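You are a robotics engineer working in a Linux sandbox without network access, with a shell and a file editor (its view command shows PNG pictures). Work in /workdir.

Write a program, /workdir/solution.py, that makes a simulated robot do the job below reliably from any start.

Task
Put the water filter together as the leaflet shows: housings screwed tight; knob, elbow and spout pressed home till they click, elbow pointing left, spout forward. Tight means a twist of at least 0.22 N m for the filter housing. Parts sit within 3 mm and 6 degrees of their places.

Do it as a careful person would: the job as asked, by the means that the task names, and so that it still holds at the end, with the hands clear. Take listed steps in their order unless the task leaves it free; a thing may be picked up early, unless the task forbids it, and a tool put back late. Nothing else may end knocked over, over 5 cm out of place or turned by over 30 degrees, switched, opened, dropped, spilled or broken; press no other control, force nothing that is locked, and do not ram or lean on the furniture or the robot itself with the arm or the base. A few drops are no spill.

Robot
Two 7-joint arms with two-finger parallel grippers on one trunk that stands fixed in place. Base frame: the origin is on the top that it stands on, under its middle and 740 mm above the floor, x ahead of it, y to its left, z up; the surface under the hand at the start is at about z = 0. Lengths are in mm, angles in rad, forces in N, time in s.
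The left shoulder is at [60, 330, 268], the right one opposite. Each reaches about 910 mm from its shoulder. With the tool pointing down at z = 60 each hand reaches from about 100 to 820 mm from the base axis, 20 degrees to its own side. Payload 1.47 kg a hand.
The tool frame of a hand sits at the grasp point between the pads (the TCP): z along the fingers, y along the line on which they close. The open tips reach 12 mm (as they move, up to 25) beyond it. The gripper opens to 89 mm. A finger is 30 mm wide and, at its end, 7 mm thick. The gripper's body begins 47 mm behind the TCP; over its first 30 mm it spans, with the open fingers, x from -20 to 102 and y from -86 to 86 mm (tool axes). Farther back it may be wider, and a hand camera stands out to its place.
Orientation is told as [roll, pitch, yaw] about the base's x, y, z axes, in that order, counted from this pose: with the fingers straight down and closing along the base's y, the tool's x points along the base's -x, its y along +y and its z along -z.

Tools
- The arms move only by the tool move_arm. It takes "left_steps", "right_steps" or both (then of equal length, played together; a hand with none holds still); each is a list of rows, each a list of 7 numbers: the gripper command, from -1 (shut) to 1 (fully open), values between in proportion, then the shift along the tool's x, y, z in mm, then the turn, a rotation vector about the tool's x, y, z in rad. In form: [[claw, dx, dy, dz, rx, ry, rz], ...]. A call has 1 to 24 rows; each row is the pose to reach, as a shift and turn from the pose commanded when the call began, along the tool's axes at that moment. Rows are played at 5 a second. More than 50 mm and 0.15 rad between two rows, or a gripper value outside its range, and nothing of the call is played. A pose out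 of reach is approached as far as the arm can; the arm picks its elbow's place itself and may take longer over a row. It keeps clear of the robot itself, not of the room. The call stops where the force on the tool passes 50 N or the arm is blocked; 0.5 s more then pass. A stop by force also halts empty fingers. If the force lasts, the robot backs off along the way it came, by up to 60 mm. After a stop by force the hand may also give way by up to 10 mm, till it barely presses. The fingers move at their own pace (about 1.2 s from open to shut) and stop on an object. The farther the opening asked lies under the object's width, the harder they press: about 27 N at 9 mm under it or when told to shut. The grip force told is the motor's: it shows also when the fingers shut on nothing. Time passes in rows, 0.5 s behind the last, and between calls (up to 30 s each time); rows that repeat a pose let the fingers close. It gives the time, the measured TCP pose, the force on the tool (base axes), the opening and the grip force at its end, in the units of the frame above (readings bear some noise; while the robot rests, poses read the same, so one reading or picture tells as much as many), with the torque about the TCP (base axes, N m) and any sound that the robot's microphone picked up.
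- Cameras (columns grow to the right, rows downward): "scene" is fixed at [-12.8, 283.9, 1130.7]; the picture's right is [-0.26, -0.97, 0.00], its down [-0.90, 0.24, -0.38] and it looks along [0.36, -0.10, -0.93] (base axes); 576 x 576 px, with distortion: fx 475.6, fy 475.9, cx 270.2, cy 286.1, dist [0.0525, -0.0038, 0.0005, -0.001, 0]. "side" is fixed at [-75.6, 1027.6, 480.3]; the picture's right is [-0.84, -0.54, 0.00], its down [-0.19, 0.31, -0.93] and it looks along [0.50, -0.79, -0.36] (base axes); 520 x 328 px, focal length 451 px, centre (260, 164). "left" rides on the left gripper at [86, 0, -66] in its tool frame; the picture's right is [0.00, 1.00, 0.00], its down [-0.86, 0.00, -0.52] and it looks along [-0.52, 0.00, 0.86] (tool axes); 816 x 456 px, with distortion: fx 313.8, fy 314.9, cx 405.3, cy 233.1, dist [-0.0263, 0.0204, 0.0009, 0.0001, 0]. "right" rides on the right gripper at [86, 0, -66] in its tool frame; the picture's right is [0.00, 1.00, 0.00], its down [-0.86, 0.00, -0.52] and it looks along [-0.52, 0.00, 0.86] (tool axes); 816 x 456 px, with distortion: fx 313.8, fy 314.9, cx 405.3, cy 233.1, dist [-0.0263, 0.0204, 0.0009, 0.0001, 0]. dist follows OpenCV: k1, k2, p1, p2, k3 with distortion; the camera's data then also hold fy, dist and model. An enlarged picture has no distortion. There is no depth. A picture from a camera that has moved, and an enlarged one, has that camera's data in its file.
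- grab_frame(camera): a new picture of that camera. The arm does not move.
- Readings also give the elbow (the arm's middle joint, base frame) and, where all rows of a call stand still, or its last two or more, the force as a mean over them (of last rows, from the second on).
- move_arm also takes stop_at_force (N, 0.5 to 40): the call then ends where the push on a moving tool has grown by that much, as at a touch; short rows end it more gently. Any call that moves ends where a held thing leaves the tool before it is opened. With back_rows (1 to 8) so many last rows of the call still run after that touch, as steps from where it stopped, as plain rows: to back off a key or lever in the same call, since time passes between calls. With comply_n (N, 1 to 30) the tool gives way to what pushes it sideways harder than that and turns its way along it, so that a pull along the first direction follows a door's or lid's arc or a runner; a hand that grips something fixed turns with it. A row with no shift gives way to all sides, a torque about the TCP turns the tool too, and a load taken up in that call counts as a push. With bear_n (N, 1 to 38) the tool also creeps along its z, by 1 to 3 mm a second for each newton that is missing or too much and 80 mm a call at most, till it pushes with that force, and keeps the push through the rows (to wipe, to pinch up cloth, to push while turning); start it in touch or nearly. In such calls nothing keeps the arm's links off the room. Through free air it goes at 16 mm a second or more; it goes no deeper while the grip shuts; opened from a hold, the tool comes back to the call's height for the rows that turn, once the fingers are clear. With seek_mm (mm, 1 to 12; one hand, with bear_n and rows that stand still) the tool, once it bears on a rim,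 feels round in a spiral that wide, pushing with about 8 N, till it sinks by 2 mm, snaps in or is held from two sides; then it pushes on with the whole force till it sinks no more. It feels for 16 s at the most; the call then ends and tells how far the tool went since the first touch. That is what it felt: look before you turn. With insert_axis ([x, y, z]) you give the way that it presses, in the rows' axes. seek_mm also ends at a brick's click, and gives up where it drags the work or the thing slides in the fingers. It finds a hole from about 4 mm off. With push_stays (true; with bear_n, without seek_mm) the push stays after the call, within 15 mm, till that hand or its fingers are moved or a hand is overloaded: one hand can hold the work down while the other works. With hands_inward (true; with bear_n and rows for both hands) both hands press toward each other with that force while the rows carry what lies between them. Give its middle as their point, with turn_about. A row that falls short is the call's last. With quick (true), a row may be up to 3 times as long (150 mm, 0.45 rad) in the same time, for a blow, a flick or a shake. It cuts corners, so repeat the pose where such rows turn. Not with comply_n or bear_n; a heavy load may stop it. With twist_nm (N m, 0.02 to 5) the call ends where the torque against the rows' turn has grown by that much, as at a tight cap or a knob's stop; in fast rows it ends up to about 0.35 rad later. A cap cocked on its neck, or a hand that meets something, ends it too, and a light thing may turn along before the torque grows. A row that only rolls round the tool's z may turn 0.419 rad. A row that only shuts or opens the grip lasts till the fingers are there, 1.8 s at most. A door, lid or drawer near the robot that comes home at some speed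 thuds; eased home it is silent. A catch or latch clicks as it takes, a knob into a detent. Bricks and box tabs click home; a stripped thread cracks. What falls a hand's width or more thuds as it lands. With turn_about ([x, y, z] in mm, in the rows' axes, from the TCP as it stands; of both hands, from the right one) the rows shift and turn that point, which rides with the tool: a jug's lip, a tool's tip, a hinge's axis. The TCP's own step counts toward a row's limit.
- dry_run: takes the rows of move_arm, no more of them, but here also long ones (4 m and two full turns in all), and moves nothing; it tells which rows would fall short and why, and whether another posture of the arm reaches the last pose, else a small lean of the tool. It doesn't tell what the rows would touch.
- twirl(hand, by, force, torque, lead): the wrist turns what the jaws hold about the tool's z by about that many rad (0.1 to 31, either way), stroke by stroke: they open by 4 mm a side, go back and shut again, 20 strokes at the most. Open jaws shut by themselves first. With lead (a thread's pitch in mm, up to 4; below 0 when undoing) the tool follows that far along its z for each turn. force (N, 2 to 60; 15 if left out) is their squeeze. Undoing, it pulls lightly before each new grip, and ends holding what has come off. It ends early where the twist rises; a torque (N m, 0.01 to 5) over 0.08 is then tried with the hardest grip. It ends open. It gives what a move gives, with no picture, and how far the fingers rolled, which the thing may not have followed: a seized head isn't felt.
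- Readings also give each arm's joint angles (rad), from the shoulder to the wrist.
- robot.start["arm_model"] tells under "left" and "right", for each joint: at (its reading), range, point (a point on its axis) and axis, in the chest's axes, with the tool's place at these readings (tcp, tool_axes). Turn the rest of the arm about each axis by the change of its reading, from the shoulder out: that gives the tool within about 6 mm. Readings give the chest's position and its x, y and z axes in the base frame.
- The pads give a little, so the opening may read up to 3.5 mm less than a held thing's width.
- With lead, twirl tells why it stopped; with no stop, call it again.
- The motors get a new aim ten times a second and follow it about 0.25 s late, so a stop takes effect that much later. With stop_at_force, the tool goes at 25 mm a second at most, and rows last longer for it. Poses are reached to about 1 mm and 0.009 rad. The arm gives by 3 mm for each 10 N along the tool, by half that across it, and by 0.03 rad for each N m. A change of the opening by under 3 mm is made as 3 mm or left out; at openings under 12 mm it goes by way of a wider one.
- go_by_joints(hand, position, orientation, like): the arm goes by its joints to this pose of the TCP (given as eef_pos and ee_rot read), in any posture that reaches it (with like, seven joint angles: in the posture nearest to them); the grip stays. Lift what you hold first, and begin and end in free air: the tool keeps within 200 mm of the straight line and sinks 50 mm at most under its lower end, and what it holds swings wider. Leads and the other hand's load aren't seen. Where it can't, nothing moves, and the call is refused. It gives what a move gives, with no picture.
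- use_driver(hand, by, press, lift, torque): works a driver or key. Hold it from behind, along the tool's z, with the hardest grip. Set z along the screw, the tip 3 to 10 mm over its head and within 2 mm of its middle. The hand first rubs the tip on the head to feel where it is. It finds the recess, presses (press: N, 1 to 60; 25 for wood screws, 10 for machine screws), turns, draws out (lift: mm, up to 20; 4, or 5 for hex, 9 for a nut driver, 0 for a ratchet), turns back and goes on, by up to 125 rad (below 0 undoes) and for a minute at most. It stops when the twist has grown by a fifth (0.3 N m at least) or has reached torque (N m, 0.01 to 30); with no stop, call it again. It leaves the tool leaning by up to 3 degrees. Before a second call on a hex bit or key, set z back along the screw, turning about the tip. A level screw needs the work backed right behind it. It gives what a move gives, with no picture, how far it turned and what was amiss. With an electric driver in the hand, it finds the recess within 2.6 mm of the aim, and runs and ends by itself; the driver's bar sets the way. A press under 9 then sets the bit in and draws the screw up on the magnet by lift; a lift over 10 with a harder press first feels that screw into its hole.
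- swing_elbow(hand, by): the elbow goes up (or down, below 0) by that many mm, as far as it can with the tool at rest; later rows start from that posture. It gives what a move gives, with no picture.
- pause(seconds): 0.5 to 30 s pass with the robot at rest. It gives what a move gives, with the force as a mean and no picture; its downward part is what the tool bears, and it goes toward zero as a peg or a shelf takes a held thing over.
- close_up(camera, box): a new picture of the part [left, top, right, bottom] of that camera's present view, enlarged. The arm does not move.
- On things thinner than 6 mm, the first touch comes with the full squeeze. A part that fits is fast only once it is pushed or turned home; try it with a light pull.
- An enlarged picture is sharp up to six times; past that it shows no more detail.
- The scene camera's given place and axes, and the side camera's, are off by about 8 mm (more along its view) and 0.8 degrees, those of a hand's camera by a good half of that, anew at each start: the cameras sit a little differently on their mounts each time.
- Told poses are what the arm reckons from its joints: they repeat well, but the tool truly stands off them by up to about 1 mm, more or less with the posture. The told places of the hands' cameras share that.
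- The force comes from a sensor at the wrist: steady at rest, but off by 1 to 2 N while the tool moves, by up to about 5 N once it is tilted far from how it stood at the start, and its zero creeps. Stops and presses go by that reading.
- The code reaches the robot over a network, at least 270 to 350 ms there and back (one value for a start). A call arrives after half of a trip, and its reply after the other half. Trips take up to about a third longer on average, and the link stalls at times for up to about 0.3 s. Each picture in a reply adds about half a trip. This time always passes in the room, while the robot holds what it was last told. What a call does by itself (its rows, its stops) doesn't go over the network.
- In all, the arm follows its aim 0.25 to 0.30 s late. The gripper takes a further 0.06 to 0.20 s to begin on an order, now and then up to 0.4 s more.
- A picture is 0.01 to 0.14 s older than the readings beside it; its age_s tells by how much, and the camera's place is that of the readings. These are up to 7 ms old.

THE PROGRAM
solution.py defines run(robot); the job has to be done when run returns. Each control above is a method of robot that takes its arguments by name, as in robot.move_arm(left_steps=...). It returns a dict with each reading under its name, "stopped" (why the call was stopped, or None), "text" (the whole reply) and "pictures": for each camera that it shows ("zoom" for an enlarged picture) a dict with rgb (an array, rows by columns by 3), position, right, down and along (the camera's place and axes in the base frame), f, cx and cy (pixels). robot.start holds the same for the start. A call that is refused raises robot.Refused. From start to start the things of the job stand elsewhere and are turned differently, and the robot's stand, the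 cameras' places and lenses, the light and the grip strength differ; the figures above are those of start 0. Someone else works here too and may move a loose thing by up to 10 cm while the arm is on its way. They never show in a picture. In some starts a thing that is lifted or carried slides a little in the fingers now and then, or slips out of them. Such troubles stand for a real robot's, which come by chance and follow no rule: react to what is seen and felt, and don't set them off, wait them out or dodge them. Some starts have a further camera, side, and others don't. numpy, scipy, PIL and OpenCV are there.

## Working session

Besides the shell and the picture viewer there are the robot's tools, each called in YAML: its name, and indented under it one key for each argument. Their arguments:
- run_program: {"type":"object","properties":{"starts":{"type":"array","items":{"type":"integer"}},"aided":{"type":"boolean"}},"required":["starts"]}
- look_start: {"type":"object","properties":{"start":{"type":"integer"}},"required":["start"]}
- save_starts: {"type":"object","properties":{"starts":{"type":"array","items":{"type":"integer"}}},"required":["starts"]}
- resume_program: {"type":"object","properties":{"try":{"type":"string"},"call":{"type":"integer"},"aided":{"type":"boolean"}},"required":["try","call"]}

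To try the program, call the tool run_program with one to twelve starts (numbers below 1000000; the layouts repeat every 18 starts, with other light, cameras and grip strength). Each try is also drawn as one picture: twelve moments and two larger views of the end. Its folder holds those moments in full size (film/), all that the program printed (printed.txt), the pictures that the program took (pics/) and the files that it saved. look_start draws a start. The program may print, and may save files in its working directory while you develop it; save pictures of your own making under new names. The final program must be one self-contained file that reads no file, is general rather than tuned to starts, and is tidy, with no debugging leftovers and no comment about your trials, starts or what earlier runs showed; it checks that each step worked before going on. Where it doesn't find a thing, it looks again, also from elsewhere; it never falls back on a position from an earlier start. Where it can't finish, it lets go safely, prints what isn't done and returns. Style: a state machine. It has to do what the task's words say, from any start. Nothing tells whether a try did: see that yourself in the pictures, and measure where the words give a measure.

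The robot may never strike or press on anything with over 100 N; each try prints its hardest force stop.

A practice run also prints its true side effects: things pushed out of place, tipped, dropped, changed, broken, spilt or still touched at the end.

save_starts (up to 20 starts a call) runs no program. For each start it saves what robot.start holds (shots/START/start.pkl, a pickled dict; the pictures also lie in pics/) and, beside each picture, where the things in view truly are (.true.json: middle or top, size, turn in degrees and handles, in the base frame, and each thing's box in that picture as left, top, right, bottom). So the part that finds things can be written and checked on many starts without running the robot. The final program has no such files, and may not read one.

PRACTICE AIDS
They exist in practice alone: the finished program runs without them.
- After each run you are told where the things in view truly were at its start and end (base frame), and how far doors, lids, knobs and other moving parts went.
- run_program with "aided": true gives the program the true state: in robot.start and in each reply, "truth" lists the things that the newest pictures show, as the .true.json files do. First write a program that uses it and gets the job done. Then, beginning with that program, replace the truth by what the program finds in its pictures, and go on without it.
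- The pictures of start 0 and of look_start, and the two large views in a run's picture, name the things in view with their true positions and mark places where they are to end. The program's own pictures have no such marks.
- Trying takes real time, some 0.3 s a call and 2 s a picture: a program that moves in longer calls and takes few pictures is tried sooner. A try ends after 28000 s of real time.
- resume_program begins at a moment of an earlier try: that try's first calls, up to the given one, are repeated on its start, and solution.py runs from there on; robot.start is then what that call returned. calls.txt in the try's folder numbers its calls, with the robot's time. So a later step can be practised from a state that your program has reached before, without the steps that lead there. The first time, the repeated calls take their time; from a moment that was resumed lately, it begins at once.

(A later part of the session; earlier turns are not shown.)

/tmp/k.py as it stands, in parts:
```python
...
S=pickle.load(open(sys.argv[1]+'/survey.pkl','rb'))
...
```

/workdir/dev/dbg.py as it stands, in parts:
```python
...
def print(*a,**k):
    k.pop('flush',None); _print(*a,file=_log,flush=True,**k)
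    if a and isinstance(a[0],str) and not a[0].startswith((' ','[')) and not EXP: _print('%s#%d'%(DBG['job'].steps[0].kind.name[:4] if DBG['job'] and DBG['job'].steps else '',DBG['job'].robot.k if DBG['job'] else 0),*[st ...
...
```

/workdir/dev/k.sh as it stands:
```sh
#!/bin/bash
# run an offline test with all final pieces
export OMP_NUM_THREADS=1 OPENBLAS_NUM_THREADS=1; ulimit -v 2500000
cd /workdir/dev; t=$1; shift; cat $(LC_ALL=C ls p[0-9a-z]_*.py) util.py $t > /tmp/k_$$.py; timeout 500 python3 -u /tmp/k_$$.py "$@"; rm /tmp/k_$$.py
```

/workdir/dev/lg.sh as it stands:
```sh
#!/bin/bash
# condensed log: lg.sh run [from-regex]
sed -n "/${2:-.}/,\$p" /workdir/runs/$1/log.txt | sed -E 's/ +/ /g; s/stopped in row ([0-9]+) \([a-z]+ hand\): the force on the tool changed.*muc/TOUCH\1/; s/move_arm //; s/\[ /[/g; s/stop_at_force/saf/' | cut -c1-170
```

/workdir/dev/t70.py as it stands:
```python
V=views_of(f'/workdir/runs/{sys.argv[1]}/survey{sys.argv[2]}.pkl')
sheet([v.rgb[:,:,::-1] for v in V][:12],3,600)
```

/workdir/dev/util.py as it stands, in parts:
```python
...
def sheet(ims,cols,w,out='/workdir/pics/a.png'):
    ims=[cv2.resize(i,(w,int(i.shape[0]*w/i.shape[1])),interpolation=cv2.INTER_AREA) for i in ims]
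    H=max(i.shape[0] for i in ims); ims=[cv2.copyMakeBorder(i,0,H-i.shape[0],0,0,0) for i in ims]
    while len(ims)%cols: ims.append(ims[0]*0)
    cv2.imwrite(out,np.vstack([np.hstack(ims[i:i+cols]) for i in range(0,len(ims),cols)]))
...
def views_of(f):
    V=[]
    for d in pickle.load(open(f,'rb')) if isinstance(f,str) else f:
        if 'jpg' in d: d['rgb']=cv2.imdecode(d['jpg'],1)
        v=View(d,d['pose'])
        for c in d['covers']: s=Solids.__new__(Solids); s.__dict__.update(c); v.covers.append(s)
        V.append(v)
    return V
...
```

View /workdir/pics/a.png

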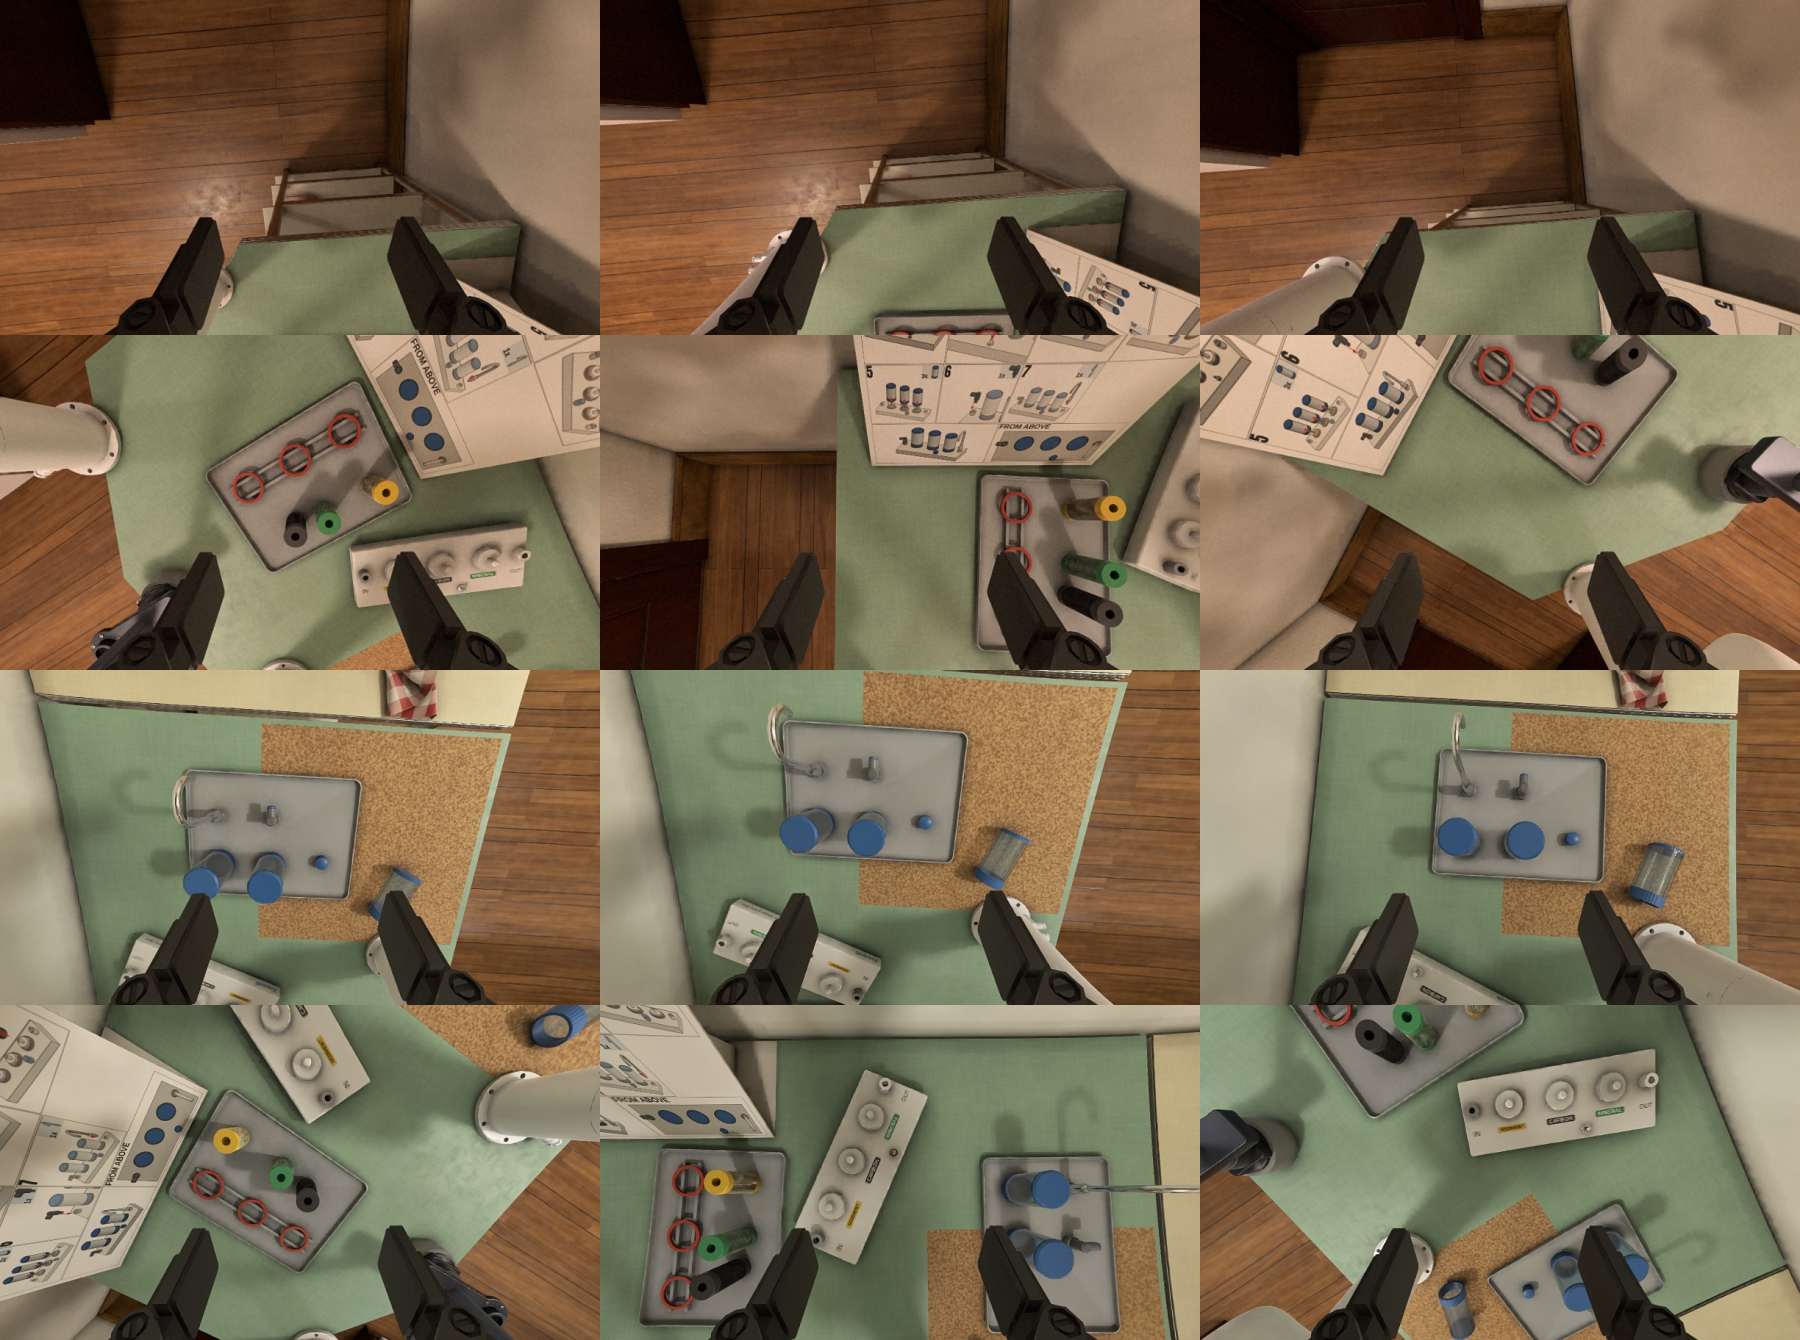

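```bash
cd /workdir/dev; cat p8_arm.py; cat t17.py; cat > t71.py <<'E'
def tablecol(rgbs):
    L=np.concatenate([np.log(cv2.resize(r,None,fx=.25,fy=.25,interpolation=cv2.INTER_AREA).reshape(-1,3)+10.) for r in rgbs])
    g=L@(-.5,1,-.5); lo,hi=np.percentile(g,(85,97)); S=L[(g>lo)&(g<hi)]
    return np.r_[np.median(S[:,[0,2]]-S[:,[1]],0),np.exp(np.median(S[:,1]))]
for f in sorted(glob.glob('/workdir/runs/03[2-7]_start*/survey1.pkl')):
    V=views_of(f)
    if len(V)<12: continue
    s=int(f.split('start')[1].split('/')[0])
    print(f[14:26],'%2d'%(s%18),*[tablecol([v.rgb for v in W]).round(2) for W in (V[4:6],V[10:12],V[3:4],V[9:10])])
E
./k.sh t71.py
```

```text
# --------------------------------------------------------------------------------------
# The arms
# --------------------------------------------------------------------------------------


class Setback(Exception):
    """A step did not go as it should."""


class NoWay(Setback):
    """An arm cannot get to a pose."""


class Linkage:
    """An arm's kinematics, for many postures at once."""

    def __init__(self, model, chest):
        self.home = np.array(model["at"])
        self.low, self.high = np.array(model["range"]).T
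        self.points = apply(chest, model["point"])
        self.axes = unit(np.array(model["axis"]) @ chest[:3, :3].T)
        self.tool = chest @ frame(model["tcp"], Rotation.from_matrix(np.transpose(model["tool_axes"])).as_matrix())
        self.shoulder = self.points[0]

    def forward(self, angles):
        """The tool's poses, and each joint's place and axis."""
        angles = np.atleast_2d(angles)
        chain, points, axes = np.tile(np.eye(4), (len(angles), 1, 1)), [], []
        for point, axis, change in zip(self.points, self.axes, (angles - self.home).T):
            points.append(chain[:, :3, :3] @ point + chain[:, :3, 3])
            axes.append(chain[:, :3, :3] @ axis)
            joint = np.tile(np.eye(4), (len(angles), 1, 1))
            joint[:, :3, :3] = Rotation.from_rotvec(change[:, None] * axis).as_matrix()
            joint[:, :3, 3] = point - joint[:, :3, :3] @ point
            chain = chain @ joint
        return chain @ self.tool, np.stack(points, 1), np.stack(axes, 1)

    def solve(self, poses):
        """Elbow-up postures for the poses, and how far each is from a limit (below 0: out of reach).

        The elbow swings aside only as far as it takes to keep the last joint off its stops.
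        """
        poses = np.reshape(poses, (-1, 4, 4))
        wrist = poses[:, :3, 3] - 240 * poses[:, :3, 2] - self.shoulder
        angles = np.tile([0.0, 0.0, 0.0, 1.8, 0.0, 1.3, 0.0], (len(poses), 1))
        angles[:, 0] = np.arctan2(wrist[:, 1], wrist[:, 0]) * self.axes[0, 2]
        misses, slopes = self.misses(angles, poses)
        angles[:, 6] = np.sum(misses[:, 3:] * slopes[:, 6, 3:], 1)
        angles, leeway = self.settle(angles, poses, fixed=2)
        most = self.high[6] - 0.2
        if (cramped := np.abs(angles[:, 6]) > most).any():
            angles[:, 6] = np.clip(angles[:, 6], -most, most)
            angles[cramped], leeway[cramped] = self.settle(angles[cramped], poses[cramped], fixed=6)
        return angles, leeway

    def misses(self, angles, poses):
        """The shift and turn that each posture lacks, and how each joint moves the tool."""
        tool, points, axes = self.forward(angles)
        twist = Rotation.from_matrix(poses[:, :3, :3] @ tool[:, :3, :3].transpose(0, 2, 1)).as_rotvec()
        return (np.c_[(poses[:, :3, 3] - tool[:, :3, 3]) / 300, twist],
                np.concatenate([np.cross(axes, tool[:, None, :3, 3] - points) / 300, axes], 2))

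    def settle(self, angles, poses, fixed):
        """Damped least squares, with one joint held."""
        for _ in range(30):
            misses, slopes = self.misses(angles, poses)
            slopes[:, fixed] = 0
            step = np.linalg.solve(slopes @ slopes.transpose(0, 2, 1) + 1e-3 * np.eye(7),
                                   slopes @ misses[..., None])[..., 0]
            angles = angles + step / np.maximum(np.abs(step).max(1, keepdims=True) / 0.4, 1)
            angles[:, 3] = np.clip(angles[:, 3], 0.05, 3.14)
        angles = (angles + np.pi) % (2 * np.pi) - np.pi
        leeway = np.minimum(angles - self.low, self.high - angles).min(1)
        return angles, np.where(np.linalg.norm(misses, axis=1) < 3e-3, leeway, -1.0)

    def bones(self, angles):
        """The tool's poses, and the shoulder, elbow, wrist and flange of each posture."""
        tool, points, _ = self.forward(angles)
        return tool, points[:, [0, 3, 5, 6]]


class Arm:
    LINK_RADIUS = 62.0
    BERTH = 60.0        # that the other arm has to give it
    LEVERS = np.array([550, 550, 350, 450, 250, 300, 110])     # mm of travel for a rad of each joint

    def __init__(self, robot, name, readings, sounds, fixtures):
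        self.robot, self.name, self.readings, self.sounds = robot, name, readings, sounds
        chest = frame(readings["chest position"], np.transpose(readings["chest axes"]))
        self.linkage = Linkage(readings["arm_model"][name], chest)
        self.side = np.sign(self.linkage.shoulder[1])
        self.mount = CAMERA_MOUNT
        self.claw = 1.0
        self.aim = self.pose        # the pose that the motors were last told
        self.lens = readings["pictures"][name]
        over_shoulder = frame(self.linkage.shoulder * (1, 1, 0) + 400 * Z)
        asides = [over_shoulder @ turn(Z, angle * self.side) @ frame(380 * X) @ turn(Z, np.pi) @ DOWN
                  for angle in (1.45, 1.15, 1.8, 0.85)]
        postures = self.linkage.solve(asides)[0]
        roomiest = np.argmax(self.gaps(postures, Solids(fixtures), hand_skin(FULL_OPENING)))
        self.parking, self.parked = asides[roomiest], postures[roomiest]

    def read(self, name):
        return np.array(self.readings[f"{self.name}_{name}"], float)

    @property
    def pose(self):
        return frame(self.read("eef_pos"), Rotation.from_euler("xyz", self.read("ee_rot")).as_matrix()) @ DOWN

    @property
    def opening(self):
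        return float(self.read("opening"))

    def solids(self, angles=None):
        """The room that the robot keeps free round the arm."""
        tool, bones = self.linkage.bones(self.read("joint angles") if angles is None else angles)
        links = [rod(self.LINK_RADIUS, start, end) for start, end in zip(bones[0], bones[0, 1:])]
        hand = moved(tool[0], HAND_BODY + finger_solids(self.opening))
        return [replace(solid, half=solid.half + self.BERTH)
                for solid in [post(self.LINK_RADIUS, 0, 270, *self.linkage.shoulder[:2]), *links, *hand]]

    def gaps(self, angles, obstacles, points):
        """The room left round the arm, and round the points that ride on its tool, in each posture."""
        found = []
        for tool, (_, elbow, wrist, flange) in zip(*self.linkage.bones(angles)):
            balls = np.r_[np.linspace(elbow, wrist, 7), [flange]]
            radii = self.LINK_RADIUS + np.array([10, 3, 0, 0, 0, 0, 0, -15])
            found.append(min(obstacles.gap(apply(tool, points)), obstacles.gap(balls, radii)))
        return np.array(found)

    def call(self, control, aim=None, **arguments):
        """Run one of the robot's controls; tell why it was stopped, if it was."""
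        reply = getattr(self.robot, control)(**arguments)
        self.readings.update(reply)
        self.aim = self.pose if aim is None or reply["stopped"] else aim
        self.sounds += re.findall(r"snap|click|pop", " ".join(re.findall(r"heard: (.*)", reply["text"])))
        return reply["stopped"]

    def play(self, steps, **manner):
        rows = [[self.claw, *map(float, step)] for step in steps]
        aim = None if "seek_mm" in manner else self.aim @ frame(rows[-1][1:4]) @ turn(rows[-1][4:], 1)
        stopped = self.call("move_arm", aim, **{f"{self.name}_steps": rows}, **manner)
        if "bear_n" in manner:
            self.aim = raised(self.aim, self.pose[2, 3] - self.aim[2, 3])
        return stopped

    def go(self, goal, step=25.0, **manner):
        """Move the tool straight to the goal."""
        while True:
            change = inverse(self.aim) @ goal
            whole = np.r_[change[:3, 3], rotvec(change)]
            count = 1 + int(max(np.linalg.norm(whole[:3]) / step, np.linalg.norm(whole[3:]) / 0.12))
            stopped = self.play([whole * k / count for k in range(1, min(count, 24) + 1)], **manner)
            if stopped or count <= 24:
                return stopped

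    def routes(self, start, goal, obstacles, points):
        """Rows of postures that lead from one posture to another clear of the obstacles; the roomy and short first."""
        def stops_over(angles):
            tool = self.linkage.forward(angles)[0][0]
            inward = unit((self.linkage.shoulder - tool[:3, 3]) * (1, 1, 0))
            stops, leeway = self.linkage.solve([frame(up * Z + back * inward) @ tool for up, back in
                                                ((70, 0), (70, 90), (140, -70), (200, 0), (200, 130), (260, 260))])
            return [stop for stop in stops[leeway > 0.05] if self.gaps(stop, obstacles, points)[0] > 20]

        @functools.lru_cache(None)
        def margin(one, other):
            """The room left along a leg, but for the stretches where it leaves or nears a tight place."""
            path = np.linspace(one, other, 3 + int(np.linalg.norm(np.subtract(other, one) * self.LEVERS) / 20))
            gaps = self.gaps(path, obstacles, points)
            ramp = 2.5 * np.arange(len(path)) - 3
            return np.min(gaps[gaps < np.minimum(gaps[0] + ramp, gaps[-1] + ramp[::-1])], initial=np.inf)

        ways = [[tuple(angles) for angles in (start, first, second, goal) if angles is not None]
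                for first in [None, self.parked, *stops_over(start)] for second in [None, *stops_over(goal)]]
        ways.sort(key=lambda way: np.linalg.norm(np.diff(way, axis=0) * self.LEVERS, axis=1).sum() + 50 * len(way))
        for least, way in itertools.product((20, 10), ways):
            if all(margin(one, other) >= least for one, other in zip(way, way[1:])):
                yield [stop for one, other in zip(way, way[1:])
                       for stop in np.linspace(one, other, 2 + int(abs(other[0] - one[0]) / 1.2))[1:]]

    def travel(self, goal, obstacles, points):
        """Go by the joints to a pose of the tool; rise a little whenever there is no way from where it is."""
        angles, leeway = self.linkage.solve(goal)
        if leeway[0] < 0:
            raise NoWay(f"the {self.name} arm does not reach there")
        for attempt in range(4):
            routes = self.routes(self.read("joint angles"), angles[0], obstacles, points)
            stops = next(itertools.islice(routes, attempt // 2, None), None)
            if stops and self.follow(stops, goal):
                return
            if stopped := self.go(raised(self.aim, 40)):
                raise Setback(stopped)
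        raise NoWay(f"the {self.name} arm has no clear way")

    def follow(self, stops, goal):
        """Go through the postures; tell whether the robot took them all."""
        for stop, pose in zip(stops, [*self.linkage.forward(stops)[0][:-1], goal]):
            orientation = Rotation.from_matrix((pose @ DOWN)[:3, :3]).as_euler("xyz")
            try:
                stopped = self.call("go_by_joints", pose, hand=self.name, position=pose[:3, 3].tolist(),
                                    orientation=orientation.tolist(), like=stop.tolist())
            except self.robot.Refused:
                return False
            if stopped:
                raise Setback(stopped)
        return True

    def ease(self, free):
        """Give way to what pushes the tool, till the force reads as it did in free air."""
        for _ in range(2):
            push = self.read("wrist_force") - free
            if np.linalg.norm(push) > 3:
                self.go(frame(push * (0.15, 0.15, 0.42)) @ self.aim)

    def set_opening(self, opening):
        self.claw = float(np.clip(2 * opening / FULL_OPENING - 1, -1, 1))
        self.play([np.zeros(6)])

    def look(self, around=None):
        """A picture at rest: the whole view, or the part of it round some points, enlarged."""
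        self.call("pause", seconds=0.5)
        pose, fingers = self.pose @ self.mount, [Solids(moved(self.pose, finger_solids(self.opening)))]
        if around is None:
            return View(self.robot.grab_frame(camera=self.name)["pictures"][self.name], pose, fingers)
        whole = View(self.lens, pose)
        pixels = whole.project(np.array(around))
        low, high = pixels.min(0), pixels.max(0)
        size = whole.size * np.clip(np.max((high - low + 16) / whole.size), 1 / 6, 1)
        corner = np.clip((low + high - size) / 2, 0, whole.size - size)
        box = [int(value) for value in (*corner, *(corner + size))]
        return View(self.robot.close_up(camera=self.name, box=box)["pictures"]["zoom"], pose, fingers)

import resource
def newroom():
    return Room([post(70,0,330,60,y) for y in (330,-330)]+[post(60,z-60,z+60,x,y) for x,y,z in ((-13,284,1130),)])
for s in map(int,sys.argv[1:]):
    V=survey(s) if s in RUNS else None
    if not V: continue
    R=newroom(); t=time.process_time(); R.survey(V,[g.kind for g in STEPS],STEPS[0])
    T=truth(s); out=[]
    for th in R.things:
        c=[(np.linalg.norm(th.middle-q['centre'])) for q in T if q['name'].endswith(th.kind.name)]
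        out.append('%s%s:%s'%(th.kind.name[:4],'' if th.is_sure else '?','%.0f'%min(c) if c else '-')+('(%.2f)'%th.kind.tinted_share(th.pose,[v.behind(R.covers(without=[th])) for v in V]) if th.kind.tint else ''))
    print(s,len(V),'t%.0f'%(time.process_time()-t),'rss',resource.getrusage(0).ru_maxrss//1000,' '.join(out))
034_start360  0 [ -0.16  -0.23 138.  ] [ -0.11  -0.26 123.  ] [ -0.16  -0.23 130.  ] [ -0.11  -0.25 126.  ]
034_start361  1 [ -0.11  -0.29 136.  ] [ -0.14  -0.26 129.  ] [ -0.12  -0.29 149.  ] [ -0.14  -0.25 109.  ]
034_start362  2 [ -0.16  -0.22 147.  ] [ -0.12  -0.26 116.  ] [ -0.17  -0.23 139.  ] [ -0.11  -0.25 108.  ]
034_start363  3 [ -0.15  -0.17 123.  ] [ -0.2   -0.15 125.  ] [ -0.15  -0.18 120.  ] [ -0.2   -0.14 126.  ]
034_start364  4 [ -0.15  -0.21 118.  ] [ -0.16  -0.23 117.  ] [ -0.15  -0.22 128.  ] [ -0.16  -0.22 122.  ]
034_start365  5 [ -0.12  -0.23 150.  ] [ -0.17  -0.23 123.  ] [ -0.13  -0.24 133.  ] [ -0.17  -0.23 122.  ]
034_start366  6 [ -0.12  -0.23 128.  ] [ -0.15  -0.22 142.  ] [ -0.13  -0.24 127.  ] [ -0.14  -0.21 138.  ]
034_start367  7 [ -0.09  -0.27 129.  ] [ -0.13  -0.26 120.  ] [ -0.09  -0.27 127.  ] [ -0.13  -0.25 124.  ]
034_start370 10 [ -0.16  -0.2  138.  ] [ -0.13  -0.26 113.  ] [ -0.17  -0.21 137.  ] [ -0.13  -0.25 111.  ]
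034_start371 11 [ -0.12  -0.19 149.  ] [ -0.16  -0.19 138.  ] [ -0.13  -0.2  152.  ] [ -0.16  -0.19 138.  ]
034_start373 13 [ -0.15  -0.23 128.  ] [ -0.14  -0.24 138.  ] [ -0.15  -0.23 128.  ] [ -0.13  -0.23 125.  ]
034_start374 14 [ -0.12  -0.24 127.  ] [ -0.19  -0.2  137.  ] [ -0.12  -0.25 137.  ] [ -0.19  -0.19 133.  ]
035_start364  4 [ -0.15  -0.21 118.  ] [ -0.16  -0.23 117.  ] [ -0.15  -0.22 127.  ] [ -0.16  -0.22 122.  ]
035_start365  5 [ -0.12  -0.23 150.  ] [ -0.17  -0.23 122.  ] [ -0.13  -0.24 132.  ] [ -0.17  -0.23 121.  ]
035_start370 10 [ -0.16  -0.2  134.  ] [ -0.13  -0.26 111.  ] [ -0.17  -0.21 137.  ] [ -0.13  -0.25 111.  ]
036_start400  4 [ -0.14  -0.25 111.  ] [ -0.17  -0.24 118.  ] [ -0.14  -0.26 107.  ] [ -0.17  -0.23 115.  ]
036_start404  8 [ -0.16  -0.22 122.  ] [ -0.18  -0.19 125.  ] [ -0.17  -0.22 129.  ] [ -0.18  -0.19 139.  ]
036_start405  9 [ -0.1   -0.27 133.  ] [ -0.12  -0.27 147.  ] [ -0.1   -0.28 139.  ] [ -0.12  -0.26 160.  ]
036_start407 11 [ -0.1   -0.23 141.  ] [ -0.11  -0.27 127.  ] [ -0.11  -0.24 141.  ] [ -0.11  -0.26 128.  ]
036_start408 12 [ -0.11  -0.24 120.  ] [ -0.13  -0.24 108.  ] [ -0.11  -0.24 124.  ] [ -0.13  -0.23 106.  ]
036_start411 15 [ -0.13  -0.23 135.  ] [ -0.12  -0.21 123.  ] [ -0.13  -0.24 142.  ] [ -0.12  -0.21 115.  ]
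036_start412 16 [ -0.13  -0.22 132.  ] [ -0.16  -0.23 123.  ] [ -0.13  -0.23 131.  ] [ -0.16  -0.22 128.  ]
036_start413 17 [ -0.17  -0.23 137.  ] [ -0.16  -0.24 146.  ] [ -0.17  -0.23 131.  ] [ -0.17  -0.23 141.  ]
037_start432  0 [ -0.08  -0.24 142.  ] [ -0.16  -0.2  150.  ] [ -0.08  -0.23 151.  ] [ -0.16  -0.2  157.  ]
037_start434  2 [ -0.13  -0.23 139.  ] [ -0.16  -0.23 129.  ] [ -0.14  -0.24 124.  ] [ -0.16  -0.23 127.  ]
037_start437  5 [ -0.01  -0.29 131.  ] [ -0.12  -0.25 137.  ] [ -0.01  -0.29 132.  ] [ -0.12  -0.24 126.  ]
037_start439  7 [ -0.16  -0.23 137.  ] [ -0.14  -0.25 124.  ] [ -0.16  -0.23 133.  ] [ -0.14  -0.24 137.  ]
037_start441  9 [ -0.17  -0.23 140.  ] [ -0.17  -0.22 142.  ] [ -0.16  -0.23 142.  ] [ -0.17  -0.2  146.  ]
037_start442 10 [ -0.14  -0.26 120.  ] [ -0.11  -0.3  111.  ] [ -0.14  -0.26 130.  ] [ -0.11  -0.29 102.  ]
037_start447 15 [ -0.13  -0.25 130.  ] [ -0.16  -0.23 123.  ] [ -0.13  -0.26 122.  ] [ -0.16  -0.22 130.  ]
037_start449 17 [ -0.14  -0.21 133.  ] [ -0.11  -0.23 119.  ] [ -0.14  -0.22 132.  ] [ -0.11  -0.22 122.  ]
```

```bash
cd /workdir/dev; ./k.sh t70.py 037_start434 1;  ./lg.sh 037_start434 | sed -n '1,/MAKE_ROOM/p' | cut -c1-170; ./lg.sh 037_start432 | sed -n '1,/MAKE_ROOM/p' | cut -c1-170 | head -12
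```

```text
[0 t0 cpu0] CALIBRATE left elbow
 fit 1 fit_mount m0.42 n226 moved [-10. -1.6 4.1] [0. -0.3 -0.5] -> [76.5 -1.6 -62.7] [-31.4 -0. 89.5]
 fit 2 fit_mount m0.76 n396 moved [1. 1.5 -1.3] [0.2 0. 0.1] -> [87.5 1.5 -68.1] [-31.1 -0.2 90.1]
[32 t52 cpu2] SURVEY left elbow
 survey 1 12 views
 found wall [738. 0. 0.] [0. 0. 0.] True 
 found base [455.5 -240. -0.9] [0. 0. -173.] True T [455. -240. 31.] y-174.0 t0 d[0.4 -0. -0.9]
 found tray [363.2 -535.5 0. ] [-0. -0. 5.8] True T [363. -534. 10.] y-85.0 t0 d[0.2 -1.5 -4. ]
 found tray [341.1 41.6 1. ] [-0. 0. 178.5] True T [347. 45. 6.] y-92.0 t0 d[-5.9 -3.4 1. ]
 found seal [350.1 96.1 15.5] [-1.4 0.1 0. ] False T [348. 99. 15.] y-2.0 t0 d[2.1 -2.9 3. ]
 found seal [250.6 99.6 14.5] [-2. 0.3 0. ] False T [248. 102. 15.] y-2.0 t0 d[2.6 -2.3 2. ]
 found housing [96.8 -676.7 27.1] [1.4 89.6 84.7] False T [103. -624. 28.] y84.0 t90 d[-0.1 -0.5 -0.6]
 found housing [359. -480.6 3.8] [-0.3 -0.6 0. ] True T [358. -479. 57.] y5.0 t0 d[0.5 -1.4 -0.7]
 found housing [459.4 -470.9 3.8] [0.1 -0.9 -0. ] False T [458. -469. 57.] y5.0 t0 d[0.6 -1.9 -0.7]
 found mineral cartridge [346. -10.4 4.6] [1.1 0.1 0. ] False T [345. -10. 47.] y-2.0 t0 d[1.1 -1.2 0.6]
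 found knob [238.3 -547.3 4. ] [0.1 0.1 0. ] False T [239. -546. 13.] y94.0 t0 d[-0.7 -1.3 0. ]
 found carbon cartridge [217.1 -7.2 4.9] [-0.1 0.3 0. ] False T [216. -7. 47.] y-132.0 t0 d[1.4 -0.2 0.9]
 found spout [468.6 -566.1 17.9] [0.5 1.8 -84.2] True T [469. -595. 88.] y5.0 t2 d[2.1 -1.4 -3.2]
 found holder [367.4 -577.2 20.1] [0. -0. -84.2] True 
 found holder [467.1 -569.2 20.1] [0. -0. -84.2] True 
 found elbow [367.9 -574.9 18.5] [-0. -0.1 -87.6] True T [368. -582. 28.] y95.0 t0 d[0.3 -1.6 -1.5]
 survey 2 22 views
 found base [455.7 -240.2 -0.4] [0. -0. -173.5] True T [455. -240. 31.] y-174.0 t0 d[0.7 -0.2 -0.4]
 found seal [249.7 101.8 12.4] [-0. -0.6 -0. ] False T [248. 102. 15.] y-2.0 t0 d[1.6 -0.2 -0.1]
 found housing [96.3 -676.8 27.4] [2.8 89.8 86.5] False T [103. -624. 28.] y84.0 t90 d[-1. -0.6 -0.4]
 found housing [359.2 -479.9 3.8] [-0.3 -0.6 0. ] True T [358. -479. 57.] y5.0 t0 d[0.7 -0.6 -0.7]
 found housing [459. -470.8 3.7] [-0.4 -0.6 0. ] False T [458. -469. 57.] y5.0 t0 d[0.5 -1.5 -0.8]
 found sediment cartridge [445.3 -15. 4.8] [-0.5 0.2 -0. ] False T [445. -13. 47.] y-2.0 t0 d[0.5 -1.6 0.8]
 found knob [238.4 -546.4 4. ] [0.2 0.4 0. ] False T [239. -546. 13.] y94.0 t0 d[-0.5 -0.4 -0. ]
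 found carbon cartridge [216.1 -5.8 4.7] [0.4 0.6 -0. ] False T [216. -7. 47.] y-132.0 t0 d[0.6 0.9 0.7]
 found spout [468.3 -566.1 17.9] [0.4 1.8 -84.5] True T [469. -595. 88.] y5.0 t2 d[1.8 -1.3 -3.2]
 found elbow [367.4 -574.5 18. ] [0.4 -0.1 -85. ] True T [368. -582. 28.] y95.0 t0 d[0.1 -1.2 -2. ]
[106 t194 cpu168] MAKE_ROOM left elbow
[0 t0 cpu0] CALIBRATE left spout
 fit 1 fit_mount m0.89 n468 moved [1.2 2.6 1.4] [-0.2 -0.2 -0.3] -> [87.7 2.6 -65.4] [-31.3 0.2 89.7]
 fit 2 fit_mount m0.97 n511 moved [3. 1.8 1.1] [-0.3 -0.3 -0.4] -> [89.5 1.8 -65.7] [-31.4 0.3 89.6]
[32 t50 cpu2] SURVEY left spout
 survey 1 12 views
 found wall [738. 0. 0.] [0. 0. 0.] True 
 found leaflet [534.7 508.8 -0.1] [0. 0. 1.9] True T [630. 507. 133.] y-88.0 t0 d[-1.9 4.8 -12.4]
 found base [491.9 79.4 -0.6] [-0. 0. 93.3] True T [492. 80. 31.] y93.0 t0 d[-0.2 -0.6 -0.6]
 found tray [352.3 -242.7 -0.2] [0. -0. -1.2] True T [353. -242. 10.] y-91.0 t0 d[-0.7 -0.7 -4.2]
 found seal [435.4 475.6 9. ] [0.3 0.2 0. ] True T [434. 474. 15.] y0.0 t0 d[1.5 1.6 -3.5]
 found seal [233.1 474.3 7.4] [-0. -0.2 0. ] True T [234. 473. 15.] y0.0 t0 d[-0.9 1.3 -5.1]
 found seal [334.6 474.8 8. ] [-0. 0. -0.] True T [334. 473. 15.] y0.0 t0 d[0.6 1.8 -4.5]
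```

View /workdir/pics/a.png

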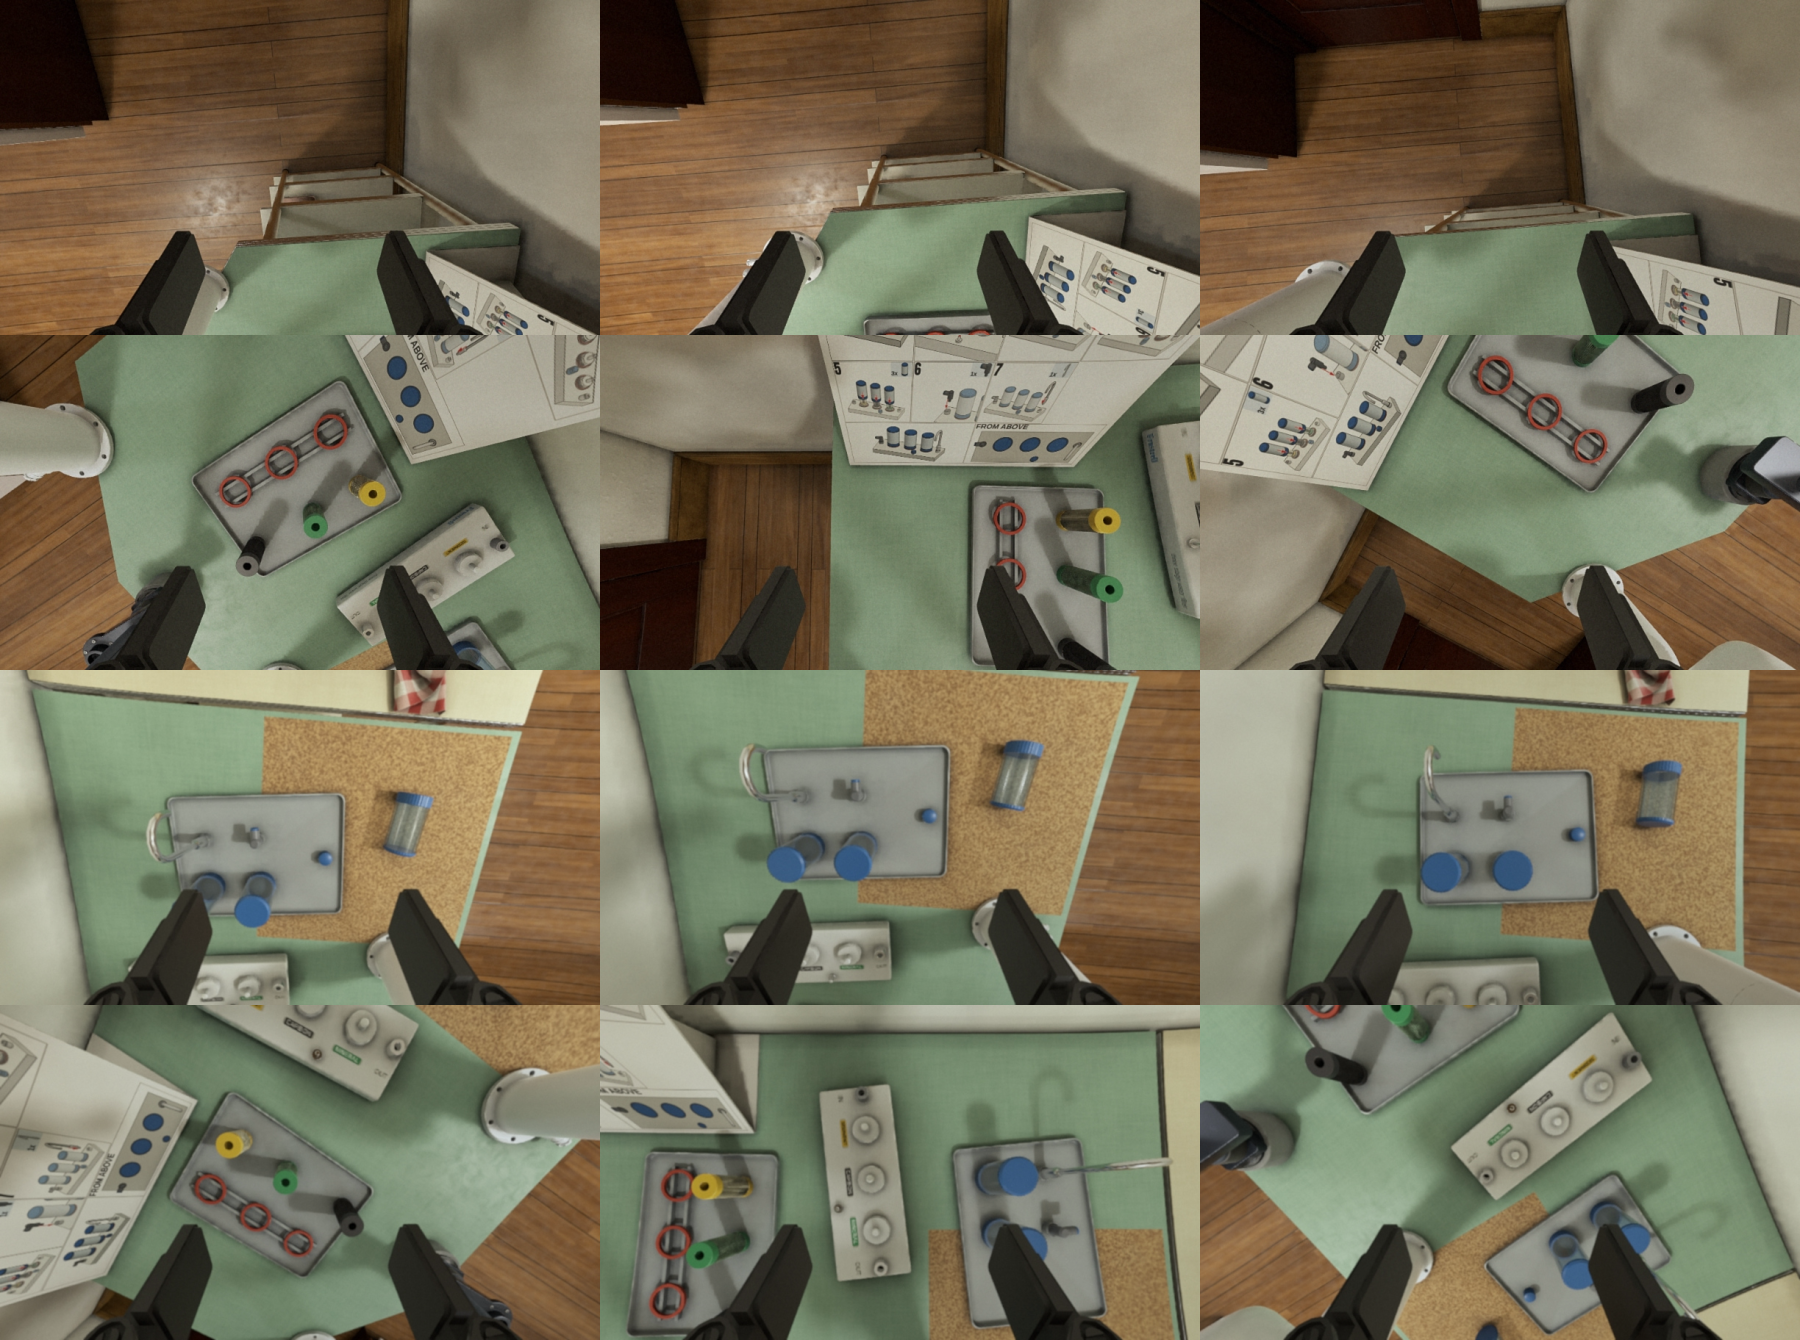

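```bash
cd /workdir/dev; cat p5_hand.py; grep -h fit_mount ../runs/03[2-7]_start*/log.txt | sed -E 's/ +/ /g; s/\[ /[/g' | cut -c1-70 | awk '{$1="";$2="";$3=""; print}' | sort | awk '!s[$0]++' | column -c 200; ls ../runs/037_start434/pics | head -30; cat ../runs/037_start434/calls.txt | head -20 | cut -c1-200
```

```text
# --------------------------------------------------------------------------------------
# The hand, in the tool's frame
# --------------------------------------------------------------------------------------

FULL_OPENING = 89.0
DOWN = frame(axes=np.diag([-1.0, 1.0, -1.0]))
CAMERA_MOUNT = frame((86.5, 0, -66.8), Rotation.from_matrix(
    [[0, -0.8562, -0.5167], [1, 0, 0], [0, -0.5167, 0.8562]]).as_matrix())
CAMERA_SLANT = np.arcsin(0.5167)


def tip_reach(opening):
    """How far the fingertips stand beyond the TCP: the fingers swing on links of 55 mm."""
    return np.sqrt(55 ** 2 - (opening / 2 - 8.9) ** 2) - 30


def finger_solids(opening):
    inner, tip = opening / 2, tip_reach(opening)
    steps = ((0, 7, tip - 12, tip), (0, 14, tip - 38, tip - 12), (3, 25, tip - 50, tip - 38),
             (3, 33, tip - 62, tip - 50), (3, max(42, 53 - inner), -100, tip - 62))
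    return [block((-16, side * (inner + near), back), (16, side * (inner + far), front))
            for side in (1, -1) for near, far, back, front in steps]


HAND_BODY = [
    block((-23, -52, -77), (23, 52, -47)), block((-38, -52, -150), (38, 52, -77)),
    post(42, -260, -150), block((-58, -16, -120), (-34, 16, -82)), block((-12, -56, -174), (12, -38, -153)),
    block((73, -13, -99), (110, 13, -67)), rod(13, (36, 0, -122), (82, 0, -90)),
]


@functools.lru_cache(None)
def finger_skin(opening):
    return skin(finger_solids(opening), 11)


@functools.lru_cache(None)
def hand_skin(opening):
    return np.r_[finger_skin(opening), skin(HAND_BODY, 22)]


def finger_outline(opening):
    """The edges of the wide open fingers against the room, as the hand's camera sees them."""
    tip = tip_reach(opening)
    edges = (((-14.85, 0, -35), (-14.85, 0, -10), -X), ((-9, 0, -1.25), (8, 0, -1.25), Z),
             ((16, 6.8, -19), (16, 6.8, -8), Y), ((8, 13.7, -37), (8, 13.7, -18), Y),
             ((14, 2.6, -0.5), (14, 5.6, -0.5), Z))
    shift = np.array([0, opening / 2, tip])
    return [("dark", line((start + shift) * mirror, (end + shift) * mirror, outward * mirror, step=0.6))
            for mirror in ((1, 1, 1), (1, -1, 1)) for start, end, outward in edges]


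def fit_mount(views, opening):
    """Where the camera really sits on the hand, from how it sees the open fingers."""
    for view in views:
        view.place(CAMERA_MOUNT)
        view.covers.clear()
    outline = moved_shape(inverse(CAMERA_MOUNT), finger_outline(opening))
    found = fit(outline, CAMERA_MOUNT, [10, 10, 10, 0.02, 0.02, 0.02], views, grain=0.08)
    return replace(found, pose=CAMERA_MOUNT @ inverse(found.pose) @ CAMERA_MOUNT)

000_left.json
000_left.png
000_right.json
000_right.png
000_scene.json
000_scene.png
000_side.json
000_side.png
012_zoom.json
012_zoom.png
014_zoom.json
014_zoom.png
018_zoom.json
018_zoom.png
020_zoom.json
020_zoom.png
029_zoom.json
029_zoom.png
031_zoom.json
031_zoom.png
035_zoom.json
035_zoom.png
037_zoom.json
037_zoom.png
044_left.json
044_left.png
047_left.json
047_left.png
051_left.json
051_left.png
1 3.8 s go_by_joints
2 6.2 s go_by_joints
3 8.6 s go_by_joints
4 11.2 s go_by_joints
5 13.0 s move_arm
6 15.1 s go_by_joints
7 17.1 s go_by_joints
8 18.4 s pause
9 18.7 s close_up
10 20.1 s pause
11 20.4 s close_up
12 22.9 s go_by_joints
13 24.3 s pause
14 24.6 s close_up
15 26.1 s pause
16 26.4 s close_up
17 28.9 s go_by_joints
18 31.5 s go_by_joints
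19 32.5 s move_arm
20 34.6 s go_by_jointsbash: column: command not found
```

```bash
cd /workdir/dev; grep -h fit_mount ../runs/03[2-7]_start*/log.txt | sed -E 's/ +/ /g; s/\[ /[/g' | cut -c18-66 | sort | awk '!s[$0]++' | paste - - - ; cat ../runs/037_start434/pics/012_zoom.json; cat > t72.py <<'E'
import glob
ims=[cv2.imread(f) for f in sorted(glob.glob('/workdir/runs/037_start434/pics/0[0-3]*zoom.png'))]
sheet(ims,4,480)
E
./k.sh t72.py; for r in ../runs/03[0-7]_start*; do echo -n "$(ls $r/pics/0[0-3]*zoom.png 2>/dev/null | wc -l) "; done
```

```text
m0.42 n226 moved [-10. -1.6 4.1] [0. -0.3 -0.5] -	m0.74 n383 moved [-1.3 -4. -0.9] [0.3 -0. -0.5] -	m0.75 n400 moved [-4. 3.5 6.9] [-0.1 -0.4 -0.3] -
m0.76 n383 moved [1.5 1.1 -2.5] [-0.3 -0.4 -0.6] 	m0.76 n396 moved [1. 1.5 -1.3] [0.2 0. 0.1] -> [8	m0.76 n403 moved [1.9 2.7 2.8] [-0.2 0. 0. ] -> [
m0.77 n378 moved [-1.8 -1.5 -4. ] [-0.4 -0.1 -0.4	m0.77 n411 moved [2.8 4.1 1.6] [0.1 -0.1 0. ] -> 	m0.77 n411 moved [3. 2.7 6.6] [-0.2 -0.5 0. ] -> 
m0.78 n392 moved [1.9 -2.9 -4.3] [-0.1 0.2 0.6] -	m0.78 n412 moved [1. -0.8 6. ] [0.2 -0.1 -0. ] ->	m0.79 n417 moved [1. -1.3 0.9] [-0.2 0. 0.2] -> [
m0.80 n401 moved [1.9 -2.8 -4.3] [-0.1 0.2 0.6] -	m0.80 n406 moved [2. 1.4 -3.4] [0.3 -0.1 0.1] -> 	m0.80 n410 moved [1.8 -1.9 -1.9] [-0.2 -0.2 -0.5]
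m0.80 n412 moved [4. 2.2 -3.1] [-0.1 -0.3 0.2] ->	m0.80 n417 moved [4.6 -2.1 -2.4] [0. -0.2 0.2] ->	m0.81 n417 moved [3.8 6. -2.3] [0.6 -0.4 0.3] -> 
m0.81 n428 moved [5.8 1.5 1.5] [-0.1 -0.3 0.3] ->	m0.81 n429 moved [1.2 -0.5 -0.1] [0.3 0. 0.1] -> 	m0.81 n431 moved [-0.9 6.2 6.2] [0.1 0.2 0.1] -> 
m0.82 n434 moved [1. -0.9 6. ] [0.2 -0.1 -0. ] ->	m0.83 n401 moved [2.4 -2.1 -5.9] [-0.2 -0.5 -0. ]	m0.83 n408 moved [4.6 0.1 -7.2] [-0. 0. -0.1] -> 
m0.83 n436 moved [5.8 3.2 -0.8] [0.1 -0.8 0.5] ->	m0.85 n420 moved [-4.4 3. -1.3] [-0.4 -0.5 -0.3] 	m0.86 n455 moved [-1.4 -0.3 7.3] [0.4 -0.4 -0.1] 
m0.87 n451 moved [4. -5. -1.4] [0. -0.3 0.4] -> [	m0.87 n453 moved [4. -4.9 -1.4] [0. -0.3 0.4] -> 	m0.88 n452 moved [4.6 -5.8 -3.7] [0. -0.1 -0.1] -
m0.88 n461 moved [-1.5 1.8 1.6] [-0.1 -0.2 0.1] -	m0.89 n468 moved [1.2 2.6 1.4] [-0.2 -0.2 -0.3] -	m0.89 n470 moved [6.4 -2.1 0.9] [-0. 0.1 -0.1] ->
m0.90 n455 moved [3.8 4.6 -4.8] [0.2 0.3 0. ] -> 	m0.90 n476 moved [-1.2 -1.9 5.1] [-0.2 -0.5 0.5] 	m0.91 n480 moved [7.7 -2.4 -2.1] [-0.2 -0. 0.6] -
m0.92 n450 moved [-6.3 -1. -1.4] [0.3 -0.4 -0.1] 	m0.92 n452 moved [-2. -1.9 -3.9] [-0.2 -0.1 0.3] 	m0.92 n452 moved [4.8 -2. -5.6] [-0.1 -0.5 -0.2] 
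m0.92 n464 moved [5.7 -0.5 -4.6] [-0.4 -0.5 0.1] 	m0.92 n465 moved [1.5 -0.5 -3. ] [-0.1 -0.1 -0.2]	m0.92 n470 moved [2.9 0.7 -3.5] [-0.1 0.1 -0.1] -
m0.92 n470 moved [3.6 -2.3 -2.7] [0.1 -0.2 -0.1] 	m0.93 n493 moved [0.7 -3.2 4.6] [0.5 0.1 0.4] -> 	m0.94 n443 moved [0.3 -2.2 -7.5] [0.1 -0. -0.3] -
m0.94 n445 moved [-2.5 4. -4.7] [-0. -0.8 0.2] ->	m0.94 n487 moved [-0.8 1.5 -0.2] [-0.3 -0.2 0.2] 	m0.94 n495 moved [-6.6 -0. 4.3] [-0.2 -0.2 0.4] -
m0.95 n471 moved [0.4 1. -3.6] [-0.1 -0.3 0.1] ->	m0.95 n500 moved [-4.2 9.6 4.8] [-0.1 -0.1 0.1] -	m0.95 n500 moved [-8.2 0. 7.1] [0.6 -0.1 -0.4] ->
m0.96 n458 moved [6.4 1.3 -8.9] [-0. -0.2 0. ] ->	m0.96 n496 moved [-0.8 1.5 -0.2] [-0.4 -0.2 0.2] 	m0.96 n503 moved [-1.7 2.1 2.7] [-0. -0.8 0.1] ->
m0.96 n506 moved [1.7 -0.1 8.4] [0.4 -0. -0.3] ->	m0.96 n508 moved [-0.9 -0.1 2. ] [-0.1 -0.2 0. ] 	m0.96 n508 moved [-4.6 -2.9 3.7] [0. -0.4 -0.5] -
m0.97 n510 moved [-2.9 -2.8 8.3] [-0.2 0.2 0.3] -	m0.97 n510 moved [5.5 -1.2 0.1] [-0. 0.1 -0.2] ->	m0.97 n510 moved [5.5 -1.3 0.1] [-0. 0.1 -0.2] ->
m0.97 n511 moved [3. 1.8 1.1] [-0.3 -0.3 -0.4] ->		
{"position": [440.8, 299.8, 430.6], "right": [0.004, -1.0, 0.0007], "down": [-0.9983, -0.004, -0.0581], "along": [0.0581, -0.0005, -0.9983], "f": 739.3, "cx": -19.1, "cy": -74.1, "age_s": 0.053}0 0 0 0 8 8 8 7 7 8 7 8 8 8 8 7 7 8 8 7 8 8 8 8 8 8 8 8 8 8 7 7 8 8 8 
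```

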